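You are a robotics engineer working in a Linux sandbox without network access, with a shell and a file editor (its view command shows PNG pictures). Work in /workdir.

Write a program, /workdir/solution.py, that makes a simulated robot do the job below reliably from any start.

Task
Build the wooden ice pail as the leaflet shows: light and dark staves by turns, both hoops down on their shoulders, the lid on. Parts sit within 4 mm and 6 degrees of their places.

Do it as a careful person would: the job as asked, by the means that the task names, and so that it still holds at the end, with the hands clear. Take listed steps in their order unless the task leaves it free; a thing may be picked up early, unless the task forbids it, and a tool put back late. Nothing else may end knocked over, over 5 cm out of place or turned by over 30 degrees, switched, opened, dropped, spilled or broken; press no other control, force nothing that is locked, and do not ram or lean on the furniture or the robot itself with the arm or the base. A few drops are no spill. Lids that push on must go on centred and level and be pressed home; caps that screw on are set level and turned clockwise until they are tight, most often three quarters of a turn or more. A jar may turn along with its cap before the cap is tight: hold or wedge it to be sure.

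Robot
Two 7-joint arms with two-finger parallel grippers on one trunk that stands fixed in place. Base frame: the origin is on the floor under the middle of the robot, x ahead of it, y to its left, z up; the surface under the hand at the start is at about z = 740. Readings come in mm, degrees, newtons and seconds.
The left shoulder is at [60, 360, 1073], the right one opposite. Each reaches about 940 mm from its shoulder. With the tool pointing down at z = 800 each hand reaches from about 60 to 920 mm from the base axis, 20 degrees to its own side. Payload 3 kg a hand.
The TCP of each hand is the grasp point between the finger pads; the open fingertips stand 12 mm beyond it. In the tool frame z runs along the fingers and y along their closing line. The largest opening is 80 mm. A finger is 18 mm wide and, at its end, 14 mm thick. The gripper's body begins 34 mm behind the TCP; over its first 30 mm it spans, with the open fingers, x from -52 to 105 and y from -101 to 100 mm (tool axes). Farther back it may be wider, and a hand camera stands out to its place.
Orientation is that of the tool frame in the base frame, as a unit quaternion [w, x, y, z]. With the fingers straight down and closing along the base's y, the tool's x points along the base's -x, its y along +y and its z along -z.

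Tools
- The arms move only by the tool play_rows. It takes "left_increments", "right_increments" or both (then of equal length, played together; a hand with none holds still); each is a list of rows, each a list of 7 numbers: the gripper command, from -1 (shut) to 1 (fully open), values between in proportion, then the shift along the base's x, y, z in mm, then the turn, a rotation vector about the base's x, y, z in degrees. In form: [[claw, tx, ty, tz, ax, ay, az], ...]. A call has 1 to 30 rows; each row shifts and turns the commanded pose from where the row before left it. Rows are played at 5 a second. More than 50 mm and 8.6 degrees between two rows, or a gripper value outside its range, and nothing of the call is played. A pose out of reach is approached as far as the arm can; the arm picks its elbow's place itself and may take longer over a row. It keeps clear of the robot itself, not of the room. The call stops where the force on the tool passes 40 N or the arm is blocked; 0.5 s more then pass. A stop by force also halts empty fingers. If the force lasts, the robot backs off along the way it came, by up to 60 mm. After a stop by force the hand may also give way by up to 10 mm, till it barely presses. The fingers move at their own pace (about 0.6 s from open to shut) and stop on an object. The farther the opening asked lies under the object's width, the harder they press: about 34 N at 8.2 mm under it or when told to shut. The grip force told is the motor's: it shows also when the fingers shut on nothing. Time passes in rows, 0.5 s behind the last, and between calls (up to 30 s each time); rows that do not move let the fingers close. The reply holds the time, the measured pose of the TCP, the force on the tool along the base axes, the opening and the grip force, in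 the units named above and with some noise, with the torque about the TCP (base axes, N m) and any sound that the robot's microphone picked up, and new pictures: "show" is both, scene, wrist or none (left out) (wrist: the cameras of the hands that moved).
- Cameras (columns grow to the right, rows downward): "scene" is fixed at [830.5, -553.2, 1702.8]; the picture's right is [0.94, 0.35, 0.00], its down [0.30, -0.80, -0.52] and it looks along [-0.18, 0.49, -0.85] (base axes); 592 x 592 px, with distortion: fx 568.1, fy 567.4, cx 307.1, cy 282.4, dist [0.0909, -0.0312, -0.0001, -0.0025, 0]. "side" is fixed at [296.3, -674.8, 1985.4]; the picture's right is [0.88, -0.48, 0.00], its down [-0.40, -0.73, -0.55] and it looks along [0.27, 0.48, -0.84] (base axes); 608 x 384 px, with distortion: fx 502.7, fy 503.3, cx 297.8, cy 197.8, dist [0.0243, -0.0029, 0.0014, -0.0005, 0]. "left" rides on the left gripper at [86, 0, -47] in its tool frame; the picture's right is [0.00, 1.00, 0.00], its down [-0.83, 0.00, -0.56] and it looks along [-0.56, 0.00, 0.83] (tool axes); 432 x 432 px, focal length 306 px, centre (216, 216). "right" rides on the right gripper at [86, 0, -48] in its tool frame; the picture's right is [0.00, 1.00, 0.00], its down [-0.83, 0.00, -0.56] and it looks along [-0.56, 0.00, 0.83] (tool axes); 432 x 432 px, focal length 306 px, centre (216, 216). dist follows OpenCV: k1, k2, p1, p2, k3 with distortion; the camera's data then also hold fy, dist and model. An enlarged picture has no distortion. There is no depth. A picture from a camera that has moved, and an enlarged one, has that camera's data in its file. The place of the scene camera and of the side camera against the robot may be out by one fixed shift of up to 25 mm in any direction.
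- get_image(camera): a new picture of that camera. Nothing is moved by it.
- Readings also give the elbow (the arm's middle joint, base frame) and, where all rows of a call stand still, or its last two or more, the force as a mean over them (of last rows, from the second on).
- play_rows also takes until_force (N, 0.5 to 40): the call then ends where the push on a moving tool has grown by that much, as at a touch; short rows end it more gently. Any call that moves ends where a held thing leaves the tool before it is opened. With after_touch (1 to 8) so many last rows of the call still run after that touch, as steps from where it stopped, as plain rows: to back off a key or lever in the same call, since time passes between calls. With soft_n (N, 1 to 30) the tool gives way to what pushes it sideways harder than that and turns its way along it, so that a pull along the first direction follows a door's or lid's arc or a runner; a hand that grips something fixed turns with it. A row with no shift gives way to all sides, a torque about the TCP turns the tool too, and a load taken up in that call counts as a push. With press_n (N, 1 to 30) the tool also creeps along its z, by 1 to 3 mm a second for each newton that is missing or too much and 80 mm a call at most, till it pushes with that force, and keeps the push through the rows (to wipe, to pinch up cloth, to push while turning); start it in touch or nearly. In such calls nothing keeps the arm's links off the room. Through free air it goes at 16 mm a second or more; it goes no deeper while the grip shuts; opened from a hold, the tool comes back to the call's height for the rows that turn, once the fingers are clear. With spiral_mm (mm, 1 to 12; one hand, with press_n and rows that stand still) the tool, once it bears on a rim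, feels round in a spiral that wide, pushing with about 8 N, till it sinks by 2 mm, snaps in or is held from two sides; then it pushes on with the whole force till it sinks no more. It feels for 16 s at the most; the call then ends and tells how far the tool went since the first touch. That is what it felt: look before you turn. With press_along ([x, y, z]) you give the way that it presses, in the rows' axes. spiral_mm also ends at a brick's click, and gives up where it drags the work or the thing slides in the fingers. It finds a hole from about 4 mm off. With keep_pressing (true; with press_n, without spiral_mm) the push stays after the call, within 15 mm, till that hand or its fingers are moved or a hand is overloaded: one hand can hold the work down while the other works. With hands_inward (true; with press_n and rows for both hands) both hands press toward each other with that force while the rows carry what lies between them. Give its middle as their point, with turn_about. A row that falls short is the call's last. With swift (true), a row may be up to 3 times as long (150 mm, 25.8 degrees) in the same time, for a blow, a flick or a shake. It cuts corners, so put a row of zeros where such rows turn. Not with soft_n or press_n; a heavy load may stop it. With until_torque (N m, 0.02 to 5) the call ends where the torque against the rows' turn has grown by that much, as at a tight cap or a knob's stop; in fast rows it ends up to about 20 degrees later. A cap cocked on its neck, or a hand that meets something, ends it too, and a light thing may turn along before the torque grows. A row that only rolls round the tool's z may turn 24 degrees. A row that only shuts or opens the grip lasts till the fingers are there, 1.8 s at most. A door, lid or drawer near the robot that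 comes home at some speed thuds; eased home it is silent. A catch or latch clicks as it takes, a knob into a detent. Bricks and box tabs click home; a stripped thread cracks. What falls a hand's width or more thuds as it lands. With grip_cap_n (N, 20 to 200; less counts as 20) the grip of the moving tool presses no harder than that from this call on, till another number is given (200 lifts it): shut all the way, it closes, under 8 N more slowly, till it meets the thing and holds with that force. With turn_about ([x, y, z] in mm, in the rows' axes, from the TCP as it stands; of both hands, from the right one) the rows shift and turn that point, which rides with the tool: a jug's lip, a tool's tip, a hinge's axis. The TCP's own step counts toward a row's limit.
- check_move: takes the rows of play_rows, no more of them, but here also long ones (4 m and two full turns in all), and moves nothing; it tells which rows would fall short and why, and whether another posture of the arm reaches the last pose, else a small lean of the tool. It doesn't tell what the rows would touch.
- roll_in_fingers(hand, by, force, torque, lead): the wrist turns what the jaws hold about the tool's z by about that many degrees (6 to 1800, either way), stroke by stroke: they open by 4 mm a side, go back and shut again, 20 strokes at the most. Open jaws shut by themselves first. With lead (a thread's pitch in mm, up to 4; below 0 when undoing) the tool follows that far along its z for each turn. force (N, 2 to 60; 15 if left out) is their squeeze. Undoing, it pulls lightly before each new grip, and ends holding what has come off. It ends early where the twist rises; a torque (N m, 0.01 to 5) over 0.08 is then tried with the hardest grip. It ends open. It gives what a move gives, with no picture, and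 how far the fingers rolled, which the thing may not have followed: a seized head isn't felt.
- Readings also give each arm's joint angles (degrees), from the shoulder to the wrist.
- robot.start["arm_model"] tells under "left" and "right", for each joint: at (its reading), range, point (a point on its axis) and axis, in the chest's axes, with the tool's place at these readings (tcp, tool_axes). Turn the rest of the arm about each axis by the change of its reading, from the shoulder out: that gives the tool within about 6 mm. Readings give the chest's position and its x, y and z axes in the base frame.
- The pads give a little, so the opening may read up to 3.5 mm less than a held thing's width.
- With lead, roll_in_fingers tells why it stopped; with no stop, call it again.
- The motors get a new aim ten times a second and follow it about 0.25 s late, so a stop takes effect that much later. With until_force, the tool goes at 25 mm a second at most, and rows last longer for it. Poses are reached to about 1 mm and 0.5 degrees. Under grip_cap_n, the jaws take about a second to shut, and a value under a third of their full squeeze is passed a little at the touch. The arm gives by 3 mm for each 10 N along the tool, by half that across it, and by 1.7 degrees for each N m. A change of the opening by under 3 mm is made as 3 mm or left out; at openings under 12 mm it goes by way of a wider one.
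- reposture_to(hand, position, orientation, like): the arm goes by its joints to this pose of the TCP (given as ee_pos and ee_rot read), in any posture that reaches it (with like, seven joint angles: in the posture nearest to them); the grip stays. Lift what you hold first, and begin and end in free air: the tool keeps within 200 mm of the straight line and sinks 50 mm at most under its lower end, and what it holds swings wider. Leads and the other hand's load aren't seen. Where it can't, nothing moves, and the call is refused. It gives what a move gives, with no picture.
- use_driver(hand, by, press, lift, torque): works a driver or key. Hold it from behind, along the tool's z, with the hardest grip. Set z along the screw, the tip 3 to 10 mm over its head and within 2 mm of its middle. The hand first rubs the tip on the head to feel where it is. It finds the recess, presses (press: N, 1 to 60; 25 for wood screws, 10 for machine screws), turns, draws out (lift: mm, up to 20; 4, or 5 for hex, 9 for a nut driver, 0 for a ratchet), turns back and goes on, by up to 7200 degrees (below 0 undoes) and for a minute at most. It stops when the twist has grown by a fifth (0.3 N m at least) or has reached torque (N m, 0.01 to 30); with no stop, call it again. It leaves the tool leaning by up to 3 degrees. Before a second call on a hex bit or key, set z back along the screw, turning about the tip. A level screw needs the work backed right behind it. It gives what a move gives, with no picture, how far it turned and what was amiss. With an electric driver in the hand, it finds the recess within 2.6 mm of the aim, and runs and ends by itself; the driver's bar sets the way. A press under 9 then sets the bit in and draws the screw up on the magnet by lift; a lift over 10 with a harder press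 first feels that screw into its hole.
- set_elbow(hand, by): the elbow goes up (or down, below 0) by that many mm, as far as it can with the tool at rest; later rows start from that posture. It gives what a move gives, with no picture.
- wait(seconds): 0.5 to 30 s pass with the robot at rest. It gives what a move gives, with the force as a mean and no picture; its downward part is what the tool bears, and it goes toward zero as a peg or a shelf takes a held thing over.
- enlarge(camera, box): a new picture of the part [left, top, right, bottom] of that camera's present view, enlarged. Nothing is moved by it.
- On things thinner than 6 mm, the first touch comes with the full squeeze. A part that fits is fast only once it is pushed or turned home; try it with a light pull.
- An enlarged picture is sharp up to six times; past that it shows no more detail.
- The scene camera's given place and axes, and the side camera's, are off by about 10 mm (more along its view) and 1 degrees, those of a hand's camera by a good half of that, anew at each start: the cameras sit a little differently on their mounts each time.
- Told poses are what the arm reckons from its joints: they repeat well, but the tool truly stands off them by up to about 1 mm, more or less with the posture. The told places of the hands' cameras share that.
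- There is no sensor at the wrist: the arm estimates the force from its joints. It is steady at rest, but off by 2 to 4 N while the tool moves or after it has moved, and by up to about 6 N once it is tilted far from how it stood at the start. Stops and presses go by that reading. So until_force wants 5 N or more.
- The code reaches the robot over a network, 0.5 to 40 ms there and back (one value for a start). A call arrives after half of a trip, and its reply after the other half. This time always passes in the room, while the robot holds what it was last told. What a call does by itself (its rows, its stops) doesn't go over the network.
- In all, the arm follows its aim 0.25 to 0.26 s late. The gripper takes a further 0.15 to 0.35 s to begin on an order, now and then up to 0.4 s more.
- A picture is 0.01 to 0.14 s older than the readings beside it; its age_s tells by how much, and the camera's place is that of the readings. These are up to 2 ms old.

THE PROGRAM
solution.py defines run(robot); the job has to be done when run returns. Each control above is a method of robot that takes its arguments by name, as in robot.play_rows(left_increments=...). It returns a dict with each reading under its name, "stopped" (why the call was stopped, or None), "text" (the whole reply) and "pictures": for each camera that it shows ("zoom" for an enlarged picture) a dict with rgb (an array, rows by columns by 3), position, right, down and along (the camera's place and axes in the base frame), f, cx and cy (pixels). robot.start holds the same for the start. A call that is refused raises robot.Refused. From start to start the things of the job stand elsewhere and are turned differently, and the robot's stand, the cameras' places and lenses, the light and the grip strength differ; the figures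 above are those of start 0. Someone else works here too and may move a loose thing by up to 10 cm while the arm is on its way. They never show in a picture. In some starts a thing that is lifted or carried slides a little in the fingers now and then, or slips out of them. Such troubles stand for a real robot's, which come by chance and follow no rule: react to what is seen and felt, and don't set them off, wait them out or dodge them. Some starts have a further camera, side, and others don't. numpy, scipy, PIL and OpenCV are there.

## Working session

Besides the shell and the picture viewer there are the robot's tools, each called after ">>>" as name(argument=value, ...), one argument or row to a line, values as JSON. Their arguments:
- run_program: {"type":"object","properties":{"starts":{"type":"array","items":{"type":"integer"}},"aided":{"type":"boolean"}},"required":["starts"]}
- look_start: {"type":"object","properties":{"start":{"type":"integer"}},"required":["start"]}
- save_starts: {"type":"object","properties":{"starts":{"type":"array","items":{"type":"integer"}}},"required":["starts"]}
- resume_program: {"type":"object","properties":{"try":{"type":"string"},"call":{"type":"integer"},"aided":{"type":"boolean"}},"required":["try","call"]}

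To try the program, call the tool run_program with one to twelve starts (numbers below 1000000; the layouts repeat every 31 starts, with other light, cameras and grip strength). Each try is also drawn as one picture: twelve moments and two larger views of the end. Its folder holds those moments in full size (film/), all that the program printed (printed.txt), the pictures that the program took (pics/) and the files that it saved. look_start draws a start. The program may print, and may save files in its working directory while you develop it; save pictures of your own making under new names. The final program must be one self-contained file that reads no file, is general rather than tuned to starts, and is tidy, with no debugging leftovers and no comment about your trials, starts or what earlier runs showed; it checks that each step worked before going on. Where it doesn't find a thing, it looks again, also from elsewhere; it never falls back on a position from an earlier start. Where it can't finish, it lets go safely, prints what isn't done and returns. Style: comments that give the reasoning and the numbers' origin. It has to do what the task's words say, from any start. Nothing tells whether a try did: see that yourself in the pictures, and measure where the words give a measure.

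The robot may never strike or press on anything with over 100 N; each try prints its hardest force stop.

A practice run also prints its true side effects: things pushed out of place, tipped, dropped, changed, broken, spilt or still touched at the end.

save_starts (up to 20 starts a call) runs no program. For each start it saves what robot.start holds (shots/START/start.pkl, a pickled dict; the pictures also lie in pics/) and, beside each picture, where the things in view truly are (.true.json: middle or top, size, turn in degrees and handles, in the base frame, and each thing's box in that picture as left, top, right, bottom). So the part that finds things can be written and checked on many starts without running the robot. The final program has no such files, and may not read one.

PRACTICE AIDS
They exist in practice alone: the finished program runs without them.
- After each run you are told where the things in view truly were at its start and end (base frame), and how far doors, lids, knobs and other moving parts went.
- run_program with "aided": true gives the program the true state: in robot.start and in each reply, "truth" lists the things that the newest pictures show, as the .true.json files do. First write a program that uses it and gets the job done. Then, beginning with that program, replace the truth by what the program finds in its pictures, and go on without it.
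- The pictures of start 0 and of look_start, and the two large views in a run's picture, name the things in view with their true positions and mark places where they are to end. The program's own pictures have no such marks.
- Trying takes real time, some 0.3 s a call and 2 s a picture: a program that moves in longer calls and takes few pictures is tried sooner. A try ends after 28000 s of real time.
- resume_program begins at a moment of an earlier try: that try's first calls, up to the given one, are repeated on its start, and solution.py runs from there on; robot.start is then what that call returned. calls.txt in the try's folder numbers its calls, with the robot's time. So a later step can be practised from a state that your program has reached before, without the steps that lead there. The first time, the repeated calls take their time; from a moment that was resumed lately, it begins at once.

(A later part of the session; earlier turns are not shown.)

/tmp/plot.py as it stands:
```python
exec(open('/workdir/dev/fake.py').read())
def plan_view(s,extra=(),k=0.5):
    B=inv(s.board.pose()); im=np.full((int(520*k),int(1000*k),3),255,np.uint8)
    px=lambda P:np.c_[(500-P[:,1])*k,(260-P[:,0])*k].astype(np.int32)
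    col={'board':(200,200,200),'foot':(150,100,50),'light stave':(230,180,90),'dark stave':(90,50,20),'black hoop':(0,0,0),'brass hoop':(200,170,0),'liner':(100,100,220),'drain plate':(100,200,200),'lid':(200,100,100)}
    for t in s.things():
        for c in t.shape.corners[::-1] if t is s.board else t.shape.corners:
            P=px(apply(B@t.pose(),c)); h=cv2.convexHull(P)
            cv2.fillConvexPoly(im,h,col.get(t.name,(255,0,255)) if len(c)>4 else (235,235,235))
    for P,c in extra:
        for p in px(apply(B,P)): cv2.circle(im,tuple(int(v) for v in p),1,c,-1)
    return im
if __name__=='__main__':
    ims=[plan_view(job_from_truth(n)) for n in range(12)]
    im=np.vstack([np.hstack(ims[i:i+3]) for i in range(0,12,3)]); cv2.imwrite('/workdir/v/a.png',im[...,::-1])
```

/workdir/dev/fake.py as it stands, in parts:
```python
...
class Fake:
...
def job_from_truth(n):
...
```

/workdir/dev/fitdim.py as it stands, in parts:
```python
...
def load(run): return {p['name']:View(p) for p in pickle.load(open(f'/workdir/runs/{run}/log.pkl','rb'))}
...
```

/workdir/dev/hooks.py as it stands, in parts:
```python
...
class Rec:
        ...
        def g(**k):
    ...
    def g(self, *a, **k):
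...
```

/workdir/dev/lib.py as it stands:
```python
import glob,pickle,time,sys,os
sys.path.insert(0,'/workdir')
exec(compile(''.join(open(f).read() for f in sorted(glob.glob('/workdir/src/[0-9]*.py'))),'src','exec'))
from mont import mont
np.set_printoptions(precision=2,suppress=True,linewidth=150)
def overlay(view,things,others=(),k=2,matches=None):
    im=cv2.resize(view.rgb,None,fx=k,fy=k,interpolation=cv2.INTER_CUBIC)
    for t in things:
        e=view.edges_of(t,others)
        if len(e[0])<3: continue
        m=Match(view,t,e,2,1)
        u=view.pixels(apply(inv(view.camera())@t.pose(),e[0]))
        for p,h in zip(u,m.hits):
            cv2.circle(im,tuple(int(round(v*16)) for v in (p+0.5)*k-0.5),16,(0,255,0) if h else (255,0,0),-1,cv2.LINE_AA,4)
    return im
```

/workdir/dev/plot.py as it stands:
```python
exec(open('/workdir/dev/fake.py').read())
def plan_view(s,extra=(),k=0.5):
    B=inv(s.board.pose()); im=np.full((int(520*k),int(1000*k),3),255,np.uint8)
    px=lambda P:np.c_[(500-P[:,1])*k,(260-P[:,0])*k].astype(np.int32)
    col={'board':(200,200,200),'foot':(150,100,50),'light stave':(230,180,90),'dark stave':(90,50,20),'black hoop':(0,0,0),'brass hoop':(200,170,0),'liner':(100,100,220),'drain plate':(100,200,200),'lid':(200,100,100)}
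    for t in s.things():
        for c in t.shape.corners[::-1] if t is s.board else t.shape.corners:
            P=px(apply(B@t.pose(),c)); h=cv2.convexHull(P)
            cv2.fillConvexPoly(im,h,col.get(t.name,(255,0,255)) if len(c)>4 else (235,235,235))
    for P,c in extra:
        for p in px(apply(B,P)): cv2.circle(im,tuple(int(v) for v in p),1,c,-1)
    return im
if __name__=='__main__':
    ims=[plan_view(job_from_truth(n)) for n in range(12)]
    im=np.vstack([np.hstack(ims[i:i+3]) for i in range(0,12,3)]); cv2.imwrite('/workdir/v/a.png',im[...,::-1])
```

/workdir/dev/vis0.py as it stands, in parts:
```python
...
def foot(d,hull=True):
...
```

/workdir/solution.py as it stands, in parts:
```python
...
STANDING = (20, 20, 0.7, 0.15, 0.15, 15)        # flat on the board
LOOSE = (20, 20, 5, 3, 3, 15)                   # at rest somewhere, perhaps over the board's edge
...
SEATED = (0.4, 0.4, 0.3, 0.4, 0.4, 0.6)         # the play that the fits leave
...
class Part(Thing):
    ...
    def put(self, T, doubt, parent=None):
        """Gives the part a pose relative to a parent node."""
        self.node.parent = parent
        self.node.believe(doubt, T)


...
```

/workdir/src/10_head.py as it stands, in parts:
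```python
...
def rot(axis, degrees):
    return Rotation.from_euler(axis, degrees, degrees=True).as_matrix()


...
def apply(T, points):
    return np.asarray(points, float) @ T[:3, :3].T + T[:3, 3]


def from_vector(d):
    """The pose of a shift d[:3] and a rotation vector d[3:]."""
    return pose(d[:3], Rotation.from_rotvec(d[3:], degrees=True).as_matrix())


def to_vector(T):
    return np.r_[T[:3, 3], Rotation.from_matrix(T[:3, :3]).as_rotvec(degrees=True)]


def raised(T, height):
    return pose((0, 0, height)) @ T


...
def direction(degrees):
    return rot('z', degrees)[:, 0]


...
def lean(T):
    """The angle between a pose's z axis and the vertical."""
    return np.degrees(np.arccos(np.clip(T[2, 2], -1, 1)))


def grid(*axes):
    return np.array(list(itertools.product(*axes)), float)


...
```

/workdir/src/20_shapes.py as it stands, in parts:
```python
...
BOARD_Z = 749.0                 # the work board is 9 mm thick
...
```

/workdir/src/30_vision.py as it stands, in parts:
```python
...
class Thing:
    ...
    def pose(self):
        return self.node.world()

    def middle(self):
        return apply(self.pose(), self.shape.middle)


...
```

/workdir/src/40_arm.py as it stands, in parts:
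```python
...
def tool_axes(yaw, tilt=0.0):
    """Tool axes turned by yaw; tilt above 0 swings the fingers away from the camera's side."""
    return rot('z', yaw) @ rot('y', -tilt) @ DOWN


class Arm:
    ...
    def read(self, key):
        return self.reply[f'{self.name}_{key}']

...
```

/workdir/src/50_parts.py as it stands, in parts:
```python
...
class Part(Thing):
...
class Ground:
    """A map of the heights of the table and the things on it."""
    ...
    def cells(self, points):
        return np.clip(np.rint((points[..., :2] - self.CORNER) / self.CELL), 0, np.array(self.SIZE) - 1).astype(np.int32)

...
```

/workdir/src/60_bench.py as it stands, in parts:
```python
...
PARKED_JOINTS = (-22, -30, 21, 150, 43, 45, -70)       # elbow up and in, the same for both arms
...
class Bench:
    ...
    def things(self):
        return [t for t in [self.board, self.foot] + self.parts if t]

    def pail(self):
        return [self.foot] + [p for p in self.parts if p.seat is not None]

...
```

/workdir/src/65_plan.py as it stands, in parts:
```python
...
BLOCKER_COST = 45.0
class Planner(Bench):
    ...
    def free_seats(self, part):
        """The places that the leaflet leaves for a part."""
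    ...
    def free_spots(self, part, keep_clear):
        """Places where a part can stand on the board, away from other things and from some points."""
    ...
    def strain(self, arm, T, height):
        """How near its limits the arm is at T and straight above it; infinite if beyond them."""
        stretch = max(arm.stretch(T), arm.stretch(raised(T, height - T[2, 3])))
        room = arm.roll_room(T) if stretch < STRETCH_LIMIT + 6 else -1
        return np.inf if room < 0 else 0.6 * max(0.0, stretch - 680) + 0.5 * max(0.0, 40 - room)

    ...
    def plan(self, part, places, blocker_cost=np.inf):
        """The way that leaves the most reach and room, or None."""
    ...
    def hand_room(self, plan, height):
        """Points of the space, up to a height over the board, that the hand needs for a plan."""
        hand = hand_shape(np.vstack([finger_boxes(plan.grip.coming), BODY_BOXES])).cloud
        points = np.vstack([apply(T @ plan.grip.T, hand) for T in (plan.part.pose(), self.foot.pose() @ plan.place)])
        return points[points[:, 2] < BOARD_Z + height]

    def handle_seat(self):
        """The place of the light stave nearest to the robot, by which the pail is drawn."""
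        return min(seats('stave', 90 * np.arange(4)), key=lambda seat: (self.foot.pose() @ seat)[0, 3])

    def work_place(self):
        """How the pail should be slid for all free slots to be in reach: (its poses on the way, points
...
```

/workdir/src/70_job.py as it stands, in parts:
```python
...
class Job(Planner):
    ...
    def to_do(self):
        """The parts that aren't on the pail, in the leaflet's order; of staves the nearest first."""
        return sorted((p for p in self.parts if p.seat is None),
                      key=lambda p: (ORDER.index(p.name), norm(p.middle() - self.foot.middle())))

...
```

View /workdir/v/a.png

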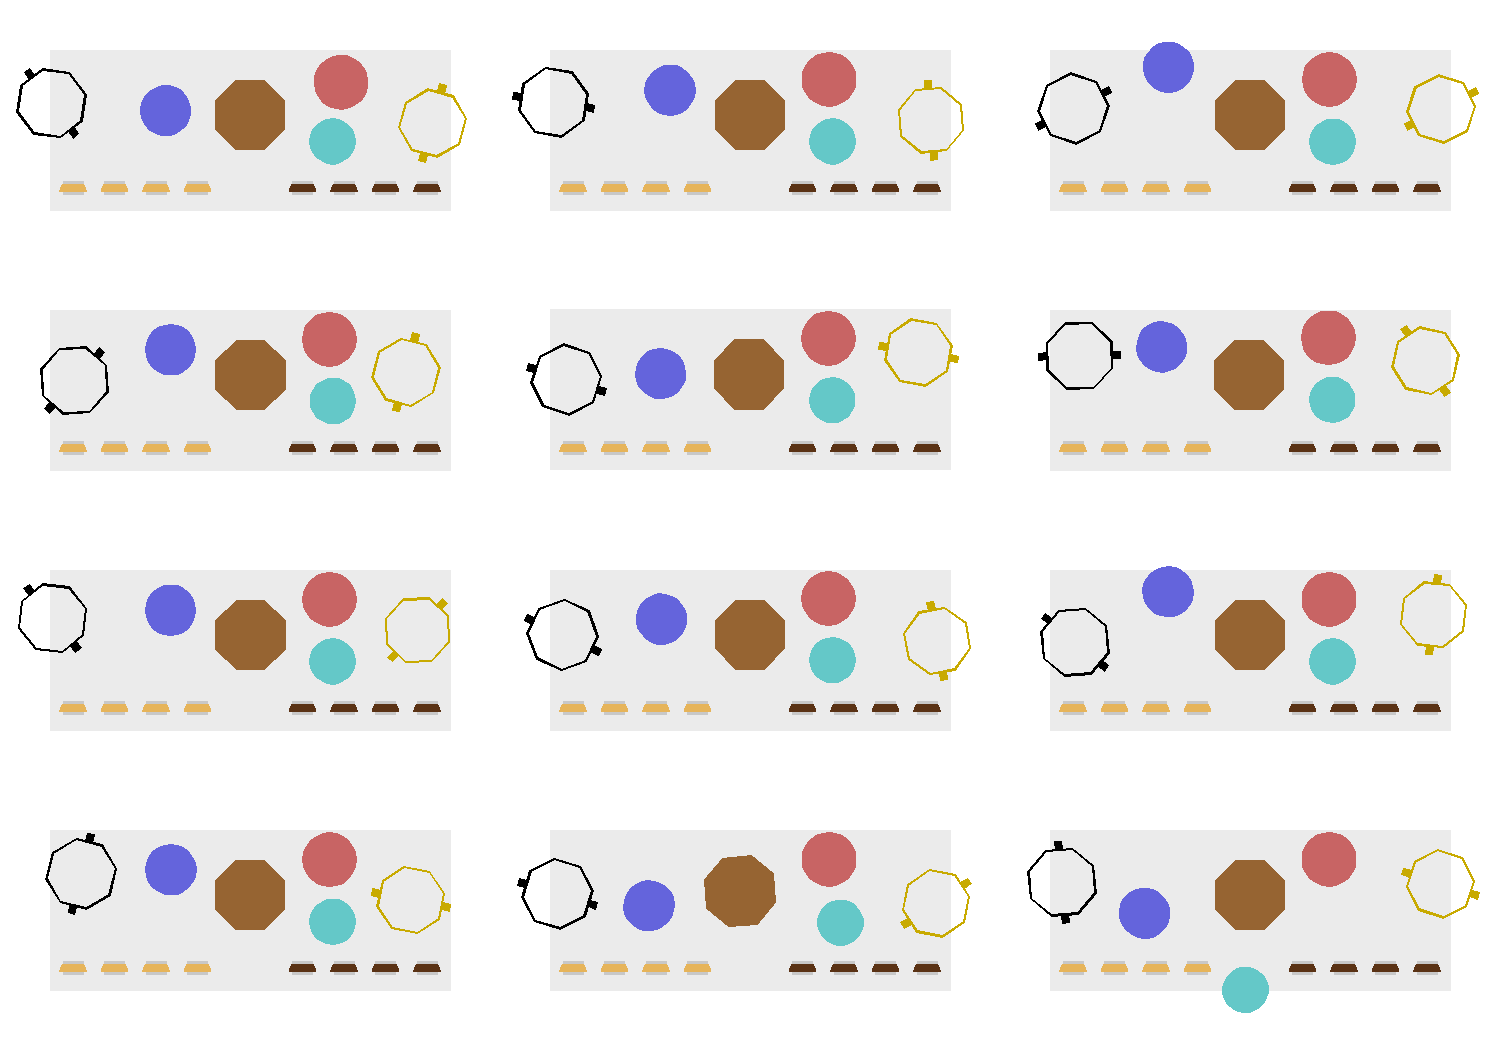

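```bash
cd /workdir && cat /tmp/t7_?.txt | cut -c1-120; python - <<'E'
import pickle,numpy as np
s=pickle.load(open('shots/0/start.pkl','rb'))
m=s['arm_model']
for h in m:
    print(h, m[h] if not isinstance(m[h],dict) else '')
    if isinstance(m[h],dict):
        for k,v in m[h].items(): print('  ',k,v)
E
ls dev
```

```text
{'board': 87, 'foot': 206, 'stave': 30, 'black hoop': 80, 'brass hoop': 40, 'liner': 248, 'drain plate': 76, 'lid': 128}
0 True err [np.float64(1.3)] lean 0 [0] at 0 [0.86, 0.86, 0.39, 0.37, 0.36, 0.34] 29s
1 True err [np.float64(1.7)] lean 114 [114] at 2 [0.84, 0.73, 0.69, 0.67, 0.67, 0.55] 35s
2 True err [np.float64(1.4)] lean 90 [90] at 0 [0.81, 0.81, 0.79, 0.6, 0.6, 0.6] 28s
3 False err [np.float64(29.3)] lean 0 [6] at 14 [0.53, 0.53, 0.49, 0.49, 0.48, 0.48] 36s
4 True err [np.float64(0.9)] lean 97 [98] at 6 [0.8, 0.8, 0.79, 0.54, 0.53, 0.51] 27s
12 True err [np.float64(0.7)] lean 60 [60] at 0 [0.79, 0.79, 0.79, 0.6, 0.6, 0.54] 36s
13 True err [np.float64(1.4)] lean 89 [90] at 0 [0.73, 0.73, 0.73, 0.5, 0.48, 0.47] 33s
14 True err [np.float64(0.8)] lean 0 [0] at 0 [0.81, 0.81, 0.81, 0.8, 0.55, 0.55] 22s
{'board': 87, 'foot': 206, 'stave': 30, 'black hoop': 80, 'brass hoop': 40, 'liner': 248, 'drain plate': 76, 'lid': 128}
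5 True err [np.float64(1.5)] lean 9 [9] at 3 [0.7, 0.69, 0.49, 0.48, 0.42, 0.4] 25s
6 True err [np.float64(1.0)] lean 0 [0] at 0 [0.74, 0.74, 0.74, 0.73, 0.73, 0.73] 27s
7 True err [np.float64(2.3)] lean 89 [90] at 11 [0.62, 0.61, 0.61, 0.61, 0.61, 0.51] 36s
8 True err [np.float64(0.8)] lean 1 [0] at 2 [0.71, 0.7, 0.69, 0.6, 0.41, 0.41] 31s
9 True err [np.float64(1.4)] lean 2 [0] at 0 [0.64, 0.64, 0.64, 0.63, 0.44, 0.43] 25s
10 True err [np.float64(1.1)] lean 1 [0] at 0 [0.66, 0.64, 0.46, 0.46, 0.44, 0.4] 29s
11 True err [np.float64(0.8)] lean 0 [0] at 0 [0.64, 0.63, 0.63, 0.63, 0.44, 0.44] 20s
20 True err [np.float64(1.2)] lean 0 [0] at 0 [0.78, 0.78, 0.65, 0.46, 0.4, 0.4] 34s
left 
   at [7.26, -15.38, 7.99, 141.29, 2.67, 53.99, 13.37]
   range [[-164.0, 164.0], [-99.0, 99.0], [-164.0, 164.0], [6.0, 174.0], [-164.0, 164.0], [-33.0, 179.0], [-209.0, 119.0]]
   point [[60.0, 360.0, 0.0], [60.0, 360.0, 0.0], [-23.2, 370.6, 304.7], [53.5, 349.3, 326.4], [401.9, 262.2, 167.2], [401.9, 262.2, 167.2], [487.5, 241.7, 60.2]]
   axis [[0.0, 0.0, -1.0], [0.1264, 0.992, 0.0], [0.2631, -0.0335, -0.9642], [0.2581, 0.9654, 0.0369], [-0.7867, 0.1878, 0.5881], [0.2317, 0.9728, -0.0008], [0.0003, 0.0008, 1.0]]
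   slides [False, False, False, False, False, False, False]
   tcp [487.4, 241.7, -39.8]
   tool_axes [[-1.0, 0.0005, 0.0003], [0.0005, 1.0, -0.0008], [-0.0003, -0.0008, -1.0]]
right 
   at [9.56, -3.69, 4.91, 128.41, 0.39, 55.3, 14.31]
   range [[-164.0, 164.0], [-99.0, 99.0], [-164.0, 164.0], [6.0, 174.0], [-164.0, 164.0], [-33.0, 179.0], [-209.0, 119.0]]
   point [[60.0, -360.0, 0.0], [60.0, -360.0, 0.0], [39.9, -363.4, 315.3], [119.6, -342.8, 320.6], [471.0, -253.1, 169.7], [471.0, -253.1, 169.7], [556.2, -231.4, 62.6]]
   axis [[0.0, 0.0, 1.0], [-0.1661, 0.9861, 0.0], [-0.0635, -0.0107, 0.9979], [-0.2497, 0.9683, -0.0055], [0.7966, 0.2022, -0.5697], [-0.2459, 0.9693, 0.0001], [-0.0005, 0.0, -1.0]]
   slides [False, False, False, False, False, False, False]
   tcp [556.1, -231.4, -37.4]
   tool_axes [[-1.0, 0.0013, 0.0005], [0.0013, 1.0, 0.0], [-0.0005, 0.0, -1.0]]
dl.py
drop.py
drop1.py
ex1.py
ex2.py
ex3.py
exlib.py
exp_hoop.py
fake.py
fit2.py
fit3.py
fitdim.py
foot.pkl
hooks.py
lib.py
plot.py
reach.py
resume.py
resume_t.py
t1.py
t2.py
t3.py
t4.py
t5.py
t6.py
t7.py
vis0.py
x.py
```

```bash
cd /workdir && cat > dev/ik.py <<'E'
exec(open('/workdir/dev/fake.py').read())
from scipy.optimize import least_squares
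M=Fake.start['arm_model']; CH=pose((0,0,1073))
def fk(h,q):
    m=M[h]; T=np.eye(4); elbow=None
    for k in range(7):
        if k==3: elbow=apply(CH@T,m['point'][3])
        p=np.array(m['point'][k]); a=np.array(m['axis'][k])
        T=T@pose(p)@from_vector(np.r_[0,0,0,a*(q[k]-m['at'][k])])@pose(-p)
    return CH@T@pose(m['tcp'],np.array(m['tool_axes']).T),elbow
def ik(h,T,like,w=0.02):
    r=np.array(M[h]['range']); like=np.array(like,float)
    f=lambda q:np.r_[to_vector(inv(T)@fk(h,q)[0])*(1,1,1,3,3,3),w*(q-like)]
    o=least_squares(f,np.clip(like,r[:,0]+4,r[:,1]-4),bounds=(r[:,0]+3,r[:,1]-3))
    return o.x,norm(o.fun[:6]),fk(h,o.x)[1],np.minimum(o.x-r[:,0],r[:,1]-o.x).min()
if __name__=='__main__':
    print(fk('left',PARKED_JOINTS),fk('right',PARKED_JOINTS)[1])
    for phi in (0,20,40,60):
      for half in (45,65,85):
        for cam in (1,-1):
          for x,z in ((560,1020),):
            T=pose((x,35,z),rot('y',-phi)@tool_axes(-90*cam,half*cam))
            q,e,el,mg=ik('left',T,PARKED_JOINTS)
            print(phi,half,'cam out' if cam>0 else 'cam in ',q.round(),'err %.1f'%e,el.round(),'margin %.0f'%mg)
E
python dev/ik.py
```

```text
(array([[  -0.67,    0.65,    0.35,  501.04],
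       [   0.57,    0.76,   -0.31,  327.04],
       [  -0.47,   -0.01,   -0.88, 1086.34],
       [   0.  ,    0.  ,    0.  ,    1.  ]]), array([ -13.65,  298.39, 1385.21])) [ -13.62 -298.38 1385.11]
0 45 cam out [  -9.    8.   36.  125.   58.   43. -107.] err 0.0 [ 176.  330. 1377.] margin 49
0 45 cam in  [ -3.   7.  29. 125.  59.  43.  73.] err 0.0 [ 174.  325. 1377.] margin 46
0 65 cam out [ -12.   11.   34.  126.   81.   53. -129.] err 0.0 [ 193.  341. 1371.] margin 48
0 65 cam in  [-10.  11.  32. 126.  82.  54.  51.] err 0.0 [ 193.  339. 1371.] margin 48
0 85 cam out [ -16.   17.   33.  127.   94.   69. -143.] err 0.0 [ 227.  360. 1354.] margin 47
0 85 cam in  [-17.  18.  35. 127.  94.  68.  37.] err 0.0 [ 228.  363. 1353.] margin 47
20 45 cam out [  -6.    5.   38.  130.   77.   27. -134.] err 0.0 [ 155.  320. 1383.] margin 44
20 45 cam in  [ -4.   4.  35. 130.  78.  27.  46.] err 0.0 [ 155.  319. 1383.] margin 44
20 65 cam out [ -10.    8.   33.  130.   93.   48. -154.] err 0.0 [ 178.  334. 1377.] margin 44
20 65 cam in  [-10.   8.  34. 130.  93.  48.  26.] err 0.0 [ 178.  335. 1376.] margin 44
20 85 cam out [ -15.   17.   33.  128.   97.   68. -164.] err 0.0 [ 223.  358. 1356.] margin 45
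20 85 cam in  [-17.  17.  35. 128.  96.  67.  16.] err 0.0 [ 225.  361. 1355.] margin 46
40 45 cam out [   1.    4.   33.  130.  113.   20. -179.] err 0.1 [ 151.  314. 1383.] margin 30
40 45 cam in  [ -4.   4.  38. 130. 113.  19.   1.] err 0.0 [ 153.  315. 1383.] margin 44
40 65 cam out [  -7.    7.   32.  132.  107.   46. -182.] err 0.0 [ 170.  330. 1379.] margin 27
40 65 cam in  [-10.   7.  35. 132. 107.  46.  -2.] err 0.0 [ 171.  332. 1379.] margin 42
40 85 cam out [ -14.   16.   32.  128.   99.   68. -185.] err 0.0 [ 222.  356. 1357.] margin 24
40 85 cam in  [-17.  17.  35. 128.  98.  67.  -5.] err 0.0 [ 223.  361. 1356.] margin 46
60 45 cam out [ 113.   17.  -82.  135.  142.   38. -206.] err 0.1 [  96.  235. 1373.] margin 3
60 45 cam in  [ -4.   4.  36. 132. 145.  27. -45.] err 0.0 [ 151.  318. 1384.] margin 19
60 65 cam out [  66.    7.  -43.  135.  122.   56. -206.] err 0.4 [ 152.  291. 1379.] margin 3
60 65 cam in  [-11.   7.  35. 135. 120.  50. -30.] err 0.0 [ 172.  333. 1379.] margin 39
60 85 cam out [  -9.   16.   26.  129.  102.   70. -206.] err 0.1 [ 220.  348. 1358.] margin 3
60 85 cam in  [-17.  17.  35. 129. 100.  68. -26.] err 0.0 [ 224.  361. 1356.] margin 45
```

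```bash
cd /workdir && cat /tmp/t7_?.txt | cut -c1-120 | sed 's/np.float64//g' | sort -n
```

```text
0 True err [(1.3)] lean 0 [0] at 0 [0.86, 0.86, 0.39, 0.37, 0.36, 0.34] 29s
{'board': 87, 'foot': 206, 'stave': 30, 'black hoop': 80, 'brass hoop': 40, 'liner': 248, 'drain plate': 76, 'lid': 128}
{'board': 87, 'foot': 206, 'stave': 30, 'black hoop': 80, 'brass hoop': 40, 'liner': 248, 'drain plate': 76, 'lid': 128}
1 True err [(1.7)] lean 114 [114] at 2 [0.84, 0.73, 0.69, 0.67, 0.67, 0.55] 35s
2 True err [(1.4)] lean 90 [90] at 0 [0.81, 0.81, 0.79, 0.6, 0.6, 0.6] 28s
3 False err [(29.3)] lean 0 [6] at 14 [0.53, 0.53, 0.49, 0.49, 0.48, 0.48] 36s
4 True err [(0.9)] lean 97 [98] at 6 [0.8, 0.8, 0.79, 0.54, 0.53, 0.51] 27s
5 True err [(1.5)] lean 9 [9] at 3 [0.7, 0.69, 0.49, 0.48, 0.42, 0.4] 25s
6 True err [(1.0)] lean 0 [0] at 0 [0.74, 0.74, 0.74, 0.73, 0.73, 0.73] 27s
7 True err [(2.3)] lean 89 [90] at 11 [0.62, 0.61, 0.61, 0.61, 0.61, 0.51] 36s
8 True err [(0.8)] lean 1 [0] at 2 [0.71, 0.7, 0.69, 0.6, 0.41, 0.41] 31s
9 True err [(1.4)] lean 2 [0] at 0 [0.64, 0.64, 0.64, 0.63, 0.44, 0.43] 25s
10 True err [(1.1)] lean 1 [0] at 0 [0.66, 0.64, 0.46, 0.46, 0.44, 0.4] 29s
11 True err [(0.8)] lean 0 [0] at 0 [0.64, 0.63, 0.63, 0.63, 0.44, 0.44] 20s
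12 True err [(0.7)] lean 60 [60] at 0 [0.79, 0.79, 0.79, 0.6, 0.6, 0.54] 36s
13 True err [(1.4)] lean 89 [90] at 0 [0.73, 0.73, 0.73, 0.5, 0.48, 0.47] 33s
14 True err [(0.8)] lean 0 [0] at 0 [0.81, 0.81, 0.81, 0.8, 0.55, 0.55] 22s
15 True err [(0.7)] lean 65 [65] at 16 [0.78, 0.77, 0.77, 0.56, 0.56, 0.55] 35s
16 True err [(1.0)] lean 0 [0] at 6 [0.81, 0.8, 0.74, 0.73, 0.53, 0.52] 33s
17 True err [(148.2)] lean 70 [90] at 4 [0.77, 0.77, 0.65, 0.53, 0.53, 0.5] 30s
20 True err [(1.2)] lean 0 [0] at 0 [0.78, 0.78, 0.65, 0.46, 0.4, 0.4] 34s
21 True err [(0.4)] lean 93 [94] at 30 [0.86, 0.85, 0.82, 0.74, 0.72, 0.72] 32s
22 True err [(0.2)] lean 0 [0] at 0 [0.78, 0.78, 0.78, 0.43, 0.41, 0.39] 31s
23 True err [(1.3)] lean 0 [0] at 0 [0.72, 0.68, 0.64, 0.57, 0.3, 0.29] 34s
24 True err [(0.7)] lean 0 [0] at 0 [0.81, 0.81, 0.8, 0.8, 0.48, 0.46] 25s
```

```bash
cd /workdir && cp -r src /tmp/src_bak3 && cat > dev/t8.py <<'E'
exec(open('/workdir/dev/fake.py').read())
import copy
def stages(n):
    """Yields the job before each stave is taken, with the plan."""
    s=job_from_truth(n)
    for _ in range(30):
        part=s.to_do()[0]
        if part.kind!='stave': return
        def aside(p,keep=np.zeros((0,3))):
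            pl=s.plan(p,s.free_spots(p,keep))
            if pl: p.put(s.foot.pose()@pl.place,LOOSE)
            return pl
        b=s.work_place(); places=s.free_seats(part)
        if b:
            if b[2]:
                if aside(b[2][0],b[1]): continue
                return
            places=[s.handle_seat()]
            if any(np.allclose(p.seat,places[0]) for p in s.pail()[1:]):
                s.foot.put(b[0][-1],STANDING); s.drawn=True; continue
        pl=s.plan(part,places,BLOCKER_COST)
        if not pl or pl.blockers:
            if (aside(pl.blockers[0],s.hand_room(pl,120)) if pl else aside(part)): continue
            return
        yield s,pl
        part.put(pl.place,SEATED,s.foot.node); part.seat=pl.place
def fall(s,pl,rng):
    part=pl.part; g=Ground([t for t in s.things() if t is not part]); a,b=part.middle(),apply(s.foot.pose()@pl.place,part.shape.middle)
    for _ in range(300):
        p=a+np.clip(rng.uniform(-0.3,1.3),0,1)*(b-a); h=rng.uniform(0,360); p=p+rng.uniform(35,85)*direction(h)
        if rng.random()<0.4: h+=rng.normal(0,45)
        face=rng.choice([0,180]); best=None
        for tip in np.arange(56.25,125,11.25):
            for roll in (-15,0,15):
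                T=pose(p,rot('z',h)@rot('y',tip+(3 if face==0 else 0))@rot('z',face+roll))@pose(-part.shape.middle)
                P=apply(T,part.shape.cloud); i,j=g.cells(P).T; T=raised(T,(g.height[i,j]-P[:,2]).max())
                z=apply(T,(5.6,0,49))[2]
                if best is None or z<best[0]: best=(z,T)
        z,T=best
        if z<BOARD_Z+36 and apply(inv(s.board.pose()),p)[0]>-195: return T
if __name__=='__main__':
    out=[]
    for n in range(int(sys.argv[1]),31,2):
        rng=np.random.default_rng(n)
        for s,pl in stages(n):
            T=fall(s,pl,rng)
            if T is not None: out.append(dict(n=n,drawn=s.drawn,k=s.things().index(pl.part),T=T,things=[(t.name,t.kind,t.pose().copy(),t.seat) for t in s.things()]))
        print(n,len(out),flush=True)
    pickle.dump(out,open(f'/workdir/dev/falls{sys.argv[1]}.pkl','wb'))
E
sleep 420; cat /tmp/t7_?.txt | cut -c1-120 | sed 's/np.float64//g' | sort -n | tail -24
```

```text
21 True err [(0.4)] lean 93 [94] at 30 [0.86, 0.85, 0.82, 0.74, 0.72, 0.72] 32s
22 True err [(0.2)] lean 0 [0] at 0 [0.78, 0.78, 0.78, 0.43, 0.41, 0.39] 31s
23 True err [(1.3)] lean 0 [0] at 0 [0.72, 0.68, 0.64, 0.57, 0.3, 0.29] 34s
24 True err [(0.7)] lean 0 [0] at 0 [0.81, 0.81, 0.8, 0.8, 0.48, 0.46] 25s
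25 True err [(1.2)] lean 89 [90] at 0 [0.77, 0.77, 0.76, 0.59, 0.58, 0.58] 32s
26 True err [(1.2)] lean 89 [90] at 2 [0.7, 0.7, 0.7, 0.7, 0.49, 0.47] 24s
27 True err [(0.2)] lean 90 [90] at 0 [0.82, 0.82, 0.82, 0.82, 0.82, 0.64] 32s
28 True err [(92.9)] lean 93 [2] at 3 [0.84, 0.8, 0.8, 0.8, 0.65, 0.54] 33s
29 True err [(1.0)] lean 16 [16] at 0 [0.82, 0.78, 0.78, 0.77, 0.74, 0.49] 29s
30 True err [(0.6)] lean 98 [99] at 0 [0.75, 0.75, 0.75, 0.6, 0.6, 0.6] 24s
31 True err [(354.5), (0.5)] lean 0 [8, 0] at 0 [0.83, 0.83, 0.82, 0.82, 0.74, 0.48] 18s
32 True err [(4.0)] lean 0 [0] at 0 [0.71, 0.7, 0.47, 0.47, 0.45, 0.45] 33s
33 True err [(2.2)] lean 90 [90] at 0 [0.75, 0.75, 0.75, 0.55, 0.54, 0.54] 34s
34 True err [(0.6)] lean 87 [88] at 0 [0.62, 0.62, 0.62, 0.5, 0.5, 0.5] 27s
35 True err [(0.8)] lean 0 [0] at 0 [0.74, 0.74, 0.74, 0.74, 0.7, 0.51] 18s
36 False err [(148.1)] lean 0 [90] at 24 [0.52, 0.48, 0.48, 0.46, 0.46, 0.45] 33s
37 False err [(0.8)] lean 0 [0] at 0 [0.55, 0.52, 0.51, 0.47, 0.44, 0.44] 29s
38 True err [(0.8)] lean 0 [0] at 1 [0.71, 0.7, 0.7, 0.69, 0.59, 0.52] 30s
39 True err [(169.4)] lean 0 [90] at 0 [0.73, 0.59, 0.59, 0.59, 0.53, 0.52] 33s
40 True err [(2.6)] lean 3 [2] at 0 [0.75, 0.46, 0.45, 0.42, 0.41, 0.4] 40s
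41 True err [(0.7)] lean 0 [0] at 0 [0.74, 0.74, 0.6, 0.51, 0.42, 0.3] 33s
42 True err [(1.9)] lean 108 [109] at 1 [0.79, 0.79, 0.66, 0.64, 0.53, 0.52] 23s
43 True err [(1.5)] lean 91 [90] at 0 [0.78, 0.78, 0.78, 0.77, 0.68, 0.58] 32s
44 True err [(1.8)] lean 90 [90] at 0 [0.72, 0.72, 0.72, 0.72, 0.52, 0.52] 21s
```

```bash
cd /workdir && export OMP_NUM_THREADS=1; (python dev/t8.py 0 > /tmp/t8_0.txt 2>&1 & python dev/t8.py 1 > /tmp/t8_1.txt 2>&1 & wait); tail -n2 /tmp/t8_?.txt; cat /tmp/t7_?.txt | grep -E "^1[89] "
```

```text
==> /tmp/t8_0.txt <==
28 120
30 128

==> /tmp/t8_1.txt <==
27 112
29 120
18 True err [np.float64(31.9), np.float64(1.0)] lean 81 [90, 81] at 23 [0.65, 0.65, 0.61, 0.6, 0.57, 0.54] 31s
19 True err [np.float64(1.4)] lean 0 [0] at 2 [0.85, 0.85, 0.85, 0.83, 0.52, 0.48] 20s
```

```bash
cd /workdir && cat > dev/t9.py <<'E'
exec(open('/workdir/dev/plot.py').read().split("if __name__=='__main__':\n    ims")[0])
def job_of_fall(c):
    s=Job(Fake()); ts=[Part(n,k,T) for n,k,T,seat in c['things']]
    s.board,s.foot,s.parts=ts[0],ts[1],ts[2:]; s.drawn=c['drawn']
    for t,(n,k,T,seat) in zip(ts,c['things']):
        t.seat=seat
        if seat is not None: t.put(seat,SEATED,s.foot.node)
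    for a in s.arms: a.at=a.aim=pose((500,-330*a.side,1090),tool_axes(40*a.side,28))
    p=ts[c['k']]; p.put(c['T'],ANYHOW); return s,p
def falls(): return pickle.load(open('/workdir/dev/falls0.pkl','rb'))+pickle.load(open('/workdir/dev/falls1.pkl','rb'))
def feas(s,p):
    T=p.pose(); g=Ground([s.board]+s.pail()); out=[]
    loose=[q for q in s.parts if q.seat is None and q is not p]
    for z,thick in ((10,13),(22,13),(34,13),(55,10.5),(66,10.5),(77,10.5),(99,8.1)):
        for th in range(-180,180,15):
            for yaw in (0,180):
                R=rot('y',th)@tool_axes(yaw); G=pose(np.array((thick,0,z))-2.5*R[:,2],R); P=T@G
                if lean(P)<130 or abs(th)<30 or abs(th)>150: continue
                soles=apply(P,grid((-9,9),(-50,-38,-25,25,38,50),[12])); i,j=g.cells(soles).T
                lift=max(0,(g.height[i,j]-soles[:,2]).max()+1.2)
                P=raised(P,lift)
                E=apply(inv(P)@T,(thick,0,z))
                if max(abs(E[0])-9,E[2]-12)>4: continue
                st=min(s.strain(a,P,P[2,3]+150) for a in s.arms)
                if st==np.inf: continue
                gaps=s.gaps(P,72,p,T); bl=[q for q in loose if gaps[q]<3]
                if min(v for t,v in gaps.items() if t not in bl)<1: continue
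                out.append((z,90-abs(th),round(180-lean(P)),len(bl),[b.kind for b in bl],np.sign(R[2,0])))
    return out
if __name__=='__main__':
    cs=falls(); res={}
    for i in range(int(sys.argv[1]),len(cs),2):
        s,p=job_of_fall(cs[i]); res[i]=feas(s,p)
    pickle.dump(res,open(f'/tmp/feas{sys.argv[1]}.pkl','wb'))
E
export OMP_NUM_THREADS=1; time (python dev/t9.py 0 & python dev/t9.py 1 & wait)
cat > /tmp/st.py <<'E'
import pickle,collections
r={**pickle.load(open('/tmp/feas0.pkl','rb')),**pickle.load(open('/tmp/feas1.pkl','rb'))}
def st(name,f):
    c=collections.Counter(min([o[3] for o in v if f(o)]+[9]) for v in r.values()); print(name,sorted(c.items()))
st('all',lambda o:True)
st('tilt<=35',lambda o:o[2]<=35)
st('tilt<=20',lambda o:o[2]<=20)
st('z<=66',lambda o:o[0]<=66)
st('z<=77',lambda o:o[0]<=77)
st('z<=66 tau<=15',lambda o:o[0]<=66 and o[1]<=15)
st('z<=66 tau<=30',lambda o:o[0]<=66 and o[1]<=30)
st('z<=34 tau<=0',lambda o:o[0]<=34 and o[1]<=0)
print([i for i,v in sorted(r.items()) if not v])
E
python /tmp/st.py
```

```text
all [(0, 200), (1, 31), (2, 3), (3, 2), (9, 12)]
tilt<=35 [(0, 193), (1, 29), (3, 1), (9, 25)]
tilt<=20 [(0, 183), (1, 34), (3, 1), (9, 30)]
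z<=66 [(0, 181), (1, 35), (2, 2), (3, 1), (9, 29)]
z<=77 [(0, 193), (1, 32), (2, 2), (3, 1), (9, 20)]
z<=66 tau<=15 [(0, 176), (1, 34), (2, 1), (3, 1), (9, 36)]
z<=66 tau<=30 [(0, 180), (1, 35), (3, 1), (9, 32)]
z<=34 tau<=0 [(0, 140), (1, 44), (2, 2), (9, 62)]
[35, 50, 51, 54, 105, 108, 143, 147, 156, 162, 170, 193]
real	1m10.104s
user	2m13.464s
sys	0m0.568s
```

```bash
cd /workdir && python - <<'E'
import cv2,numpy as np,pickle
ims=[]
for n in (0,30,21,12,10,4):
    s=pickle.load(open(f'shots/{n}/start.pkl','rb')); im=s['pictures']['scene']['rgb']
    ims.append(cv2.resize(im,(520,520)))
cv2.imwrite('v/a.png',np.vstack([np.hstack(ims[:3]),np.hstack(ims[3:])])[...,::-1])
E
```

```text
(no output)
```

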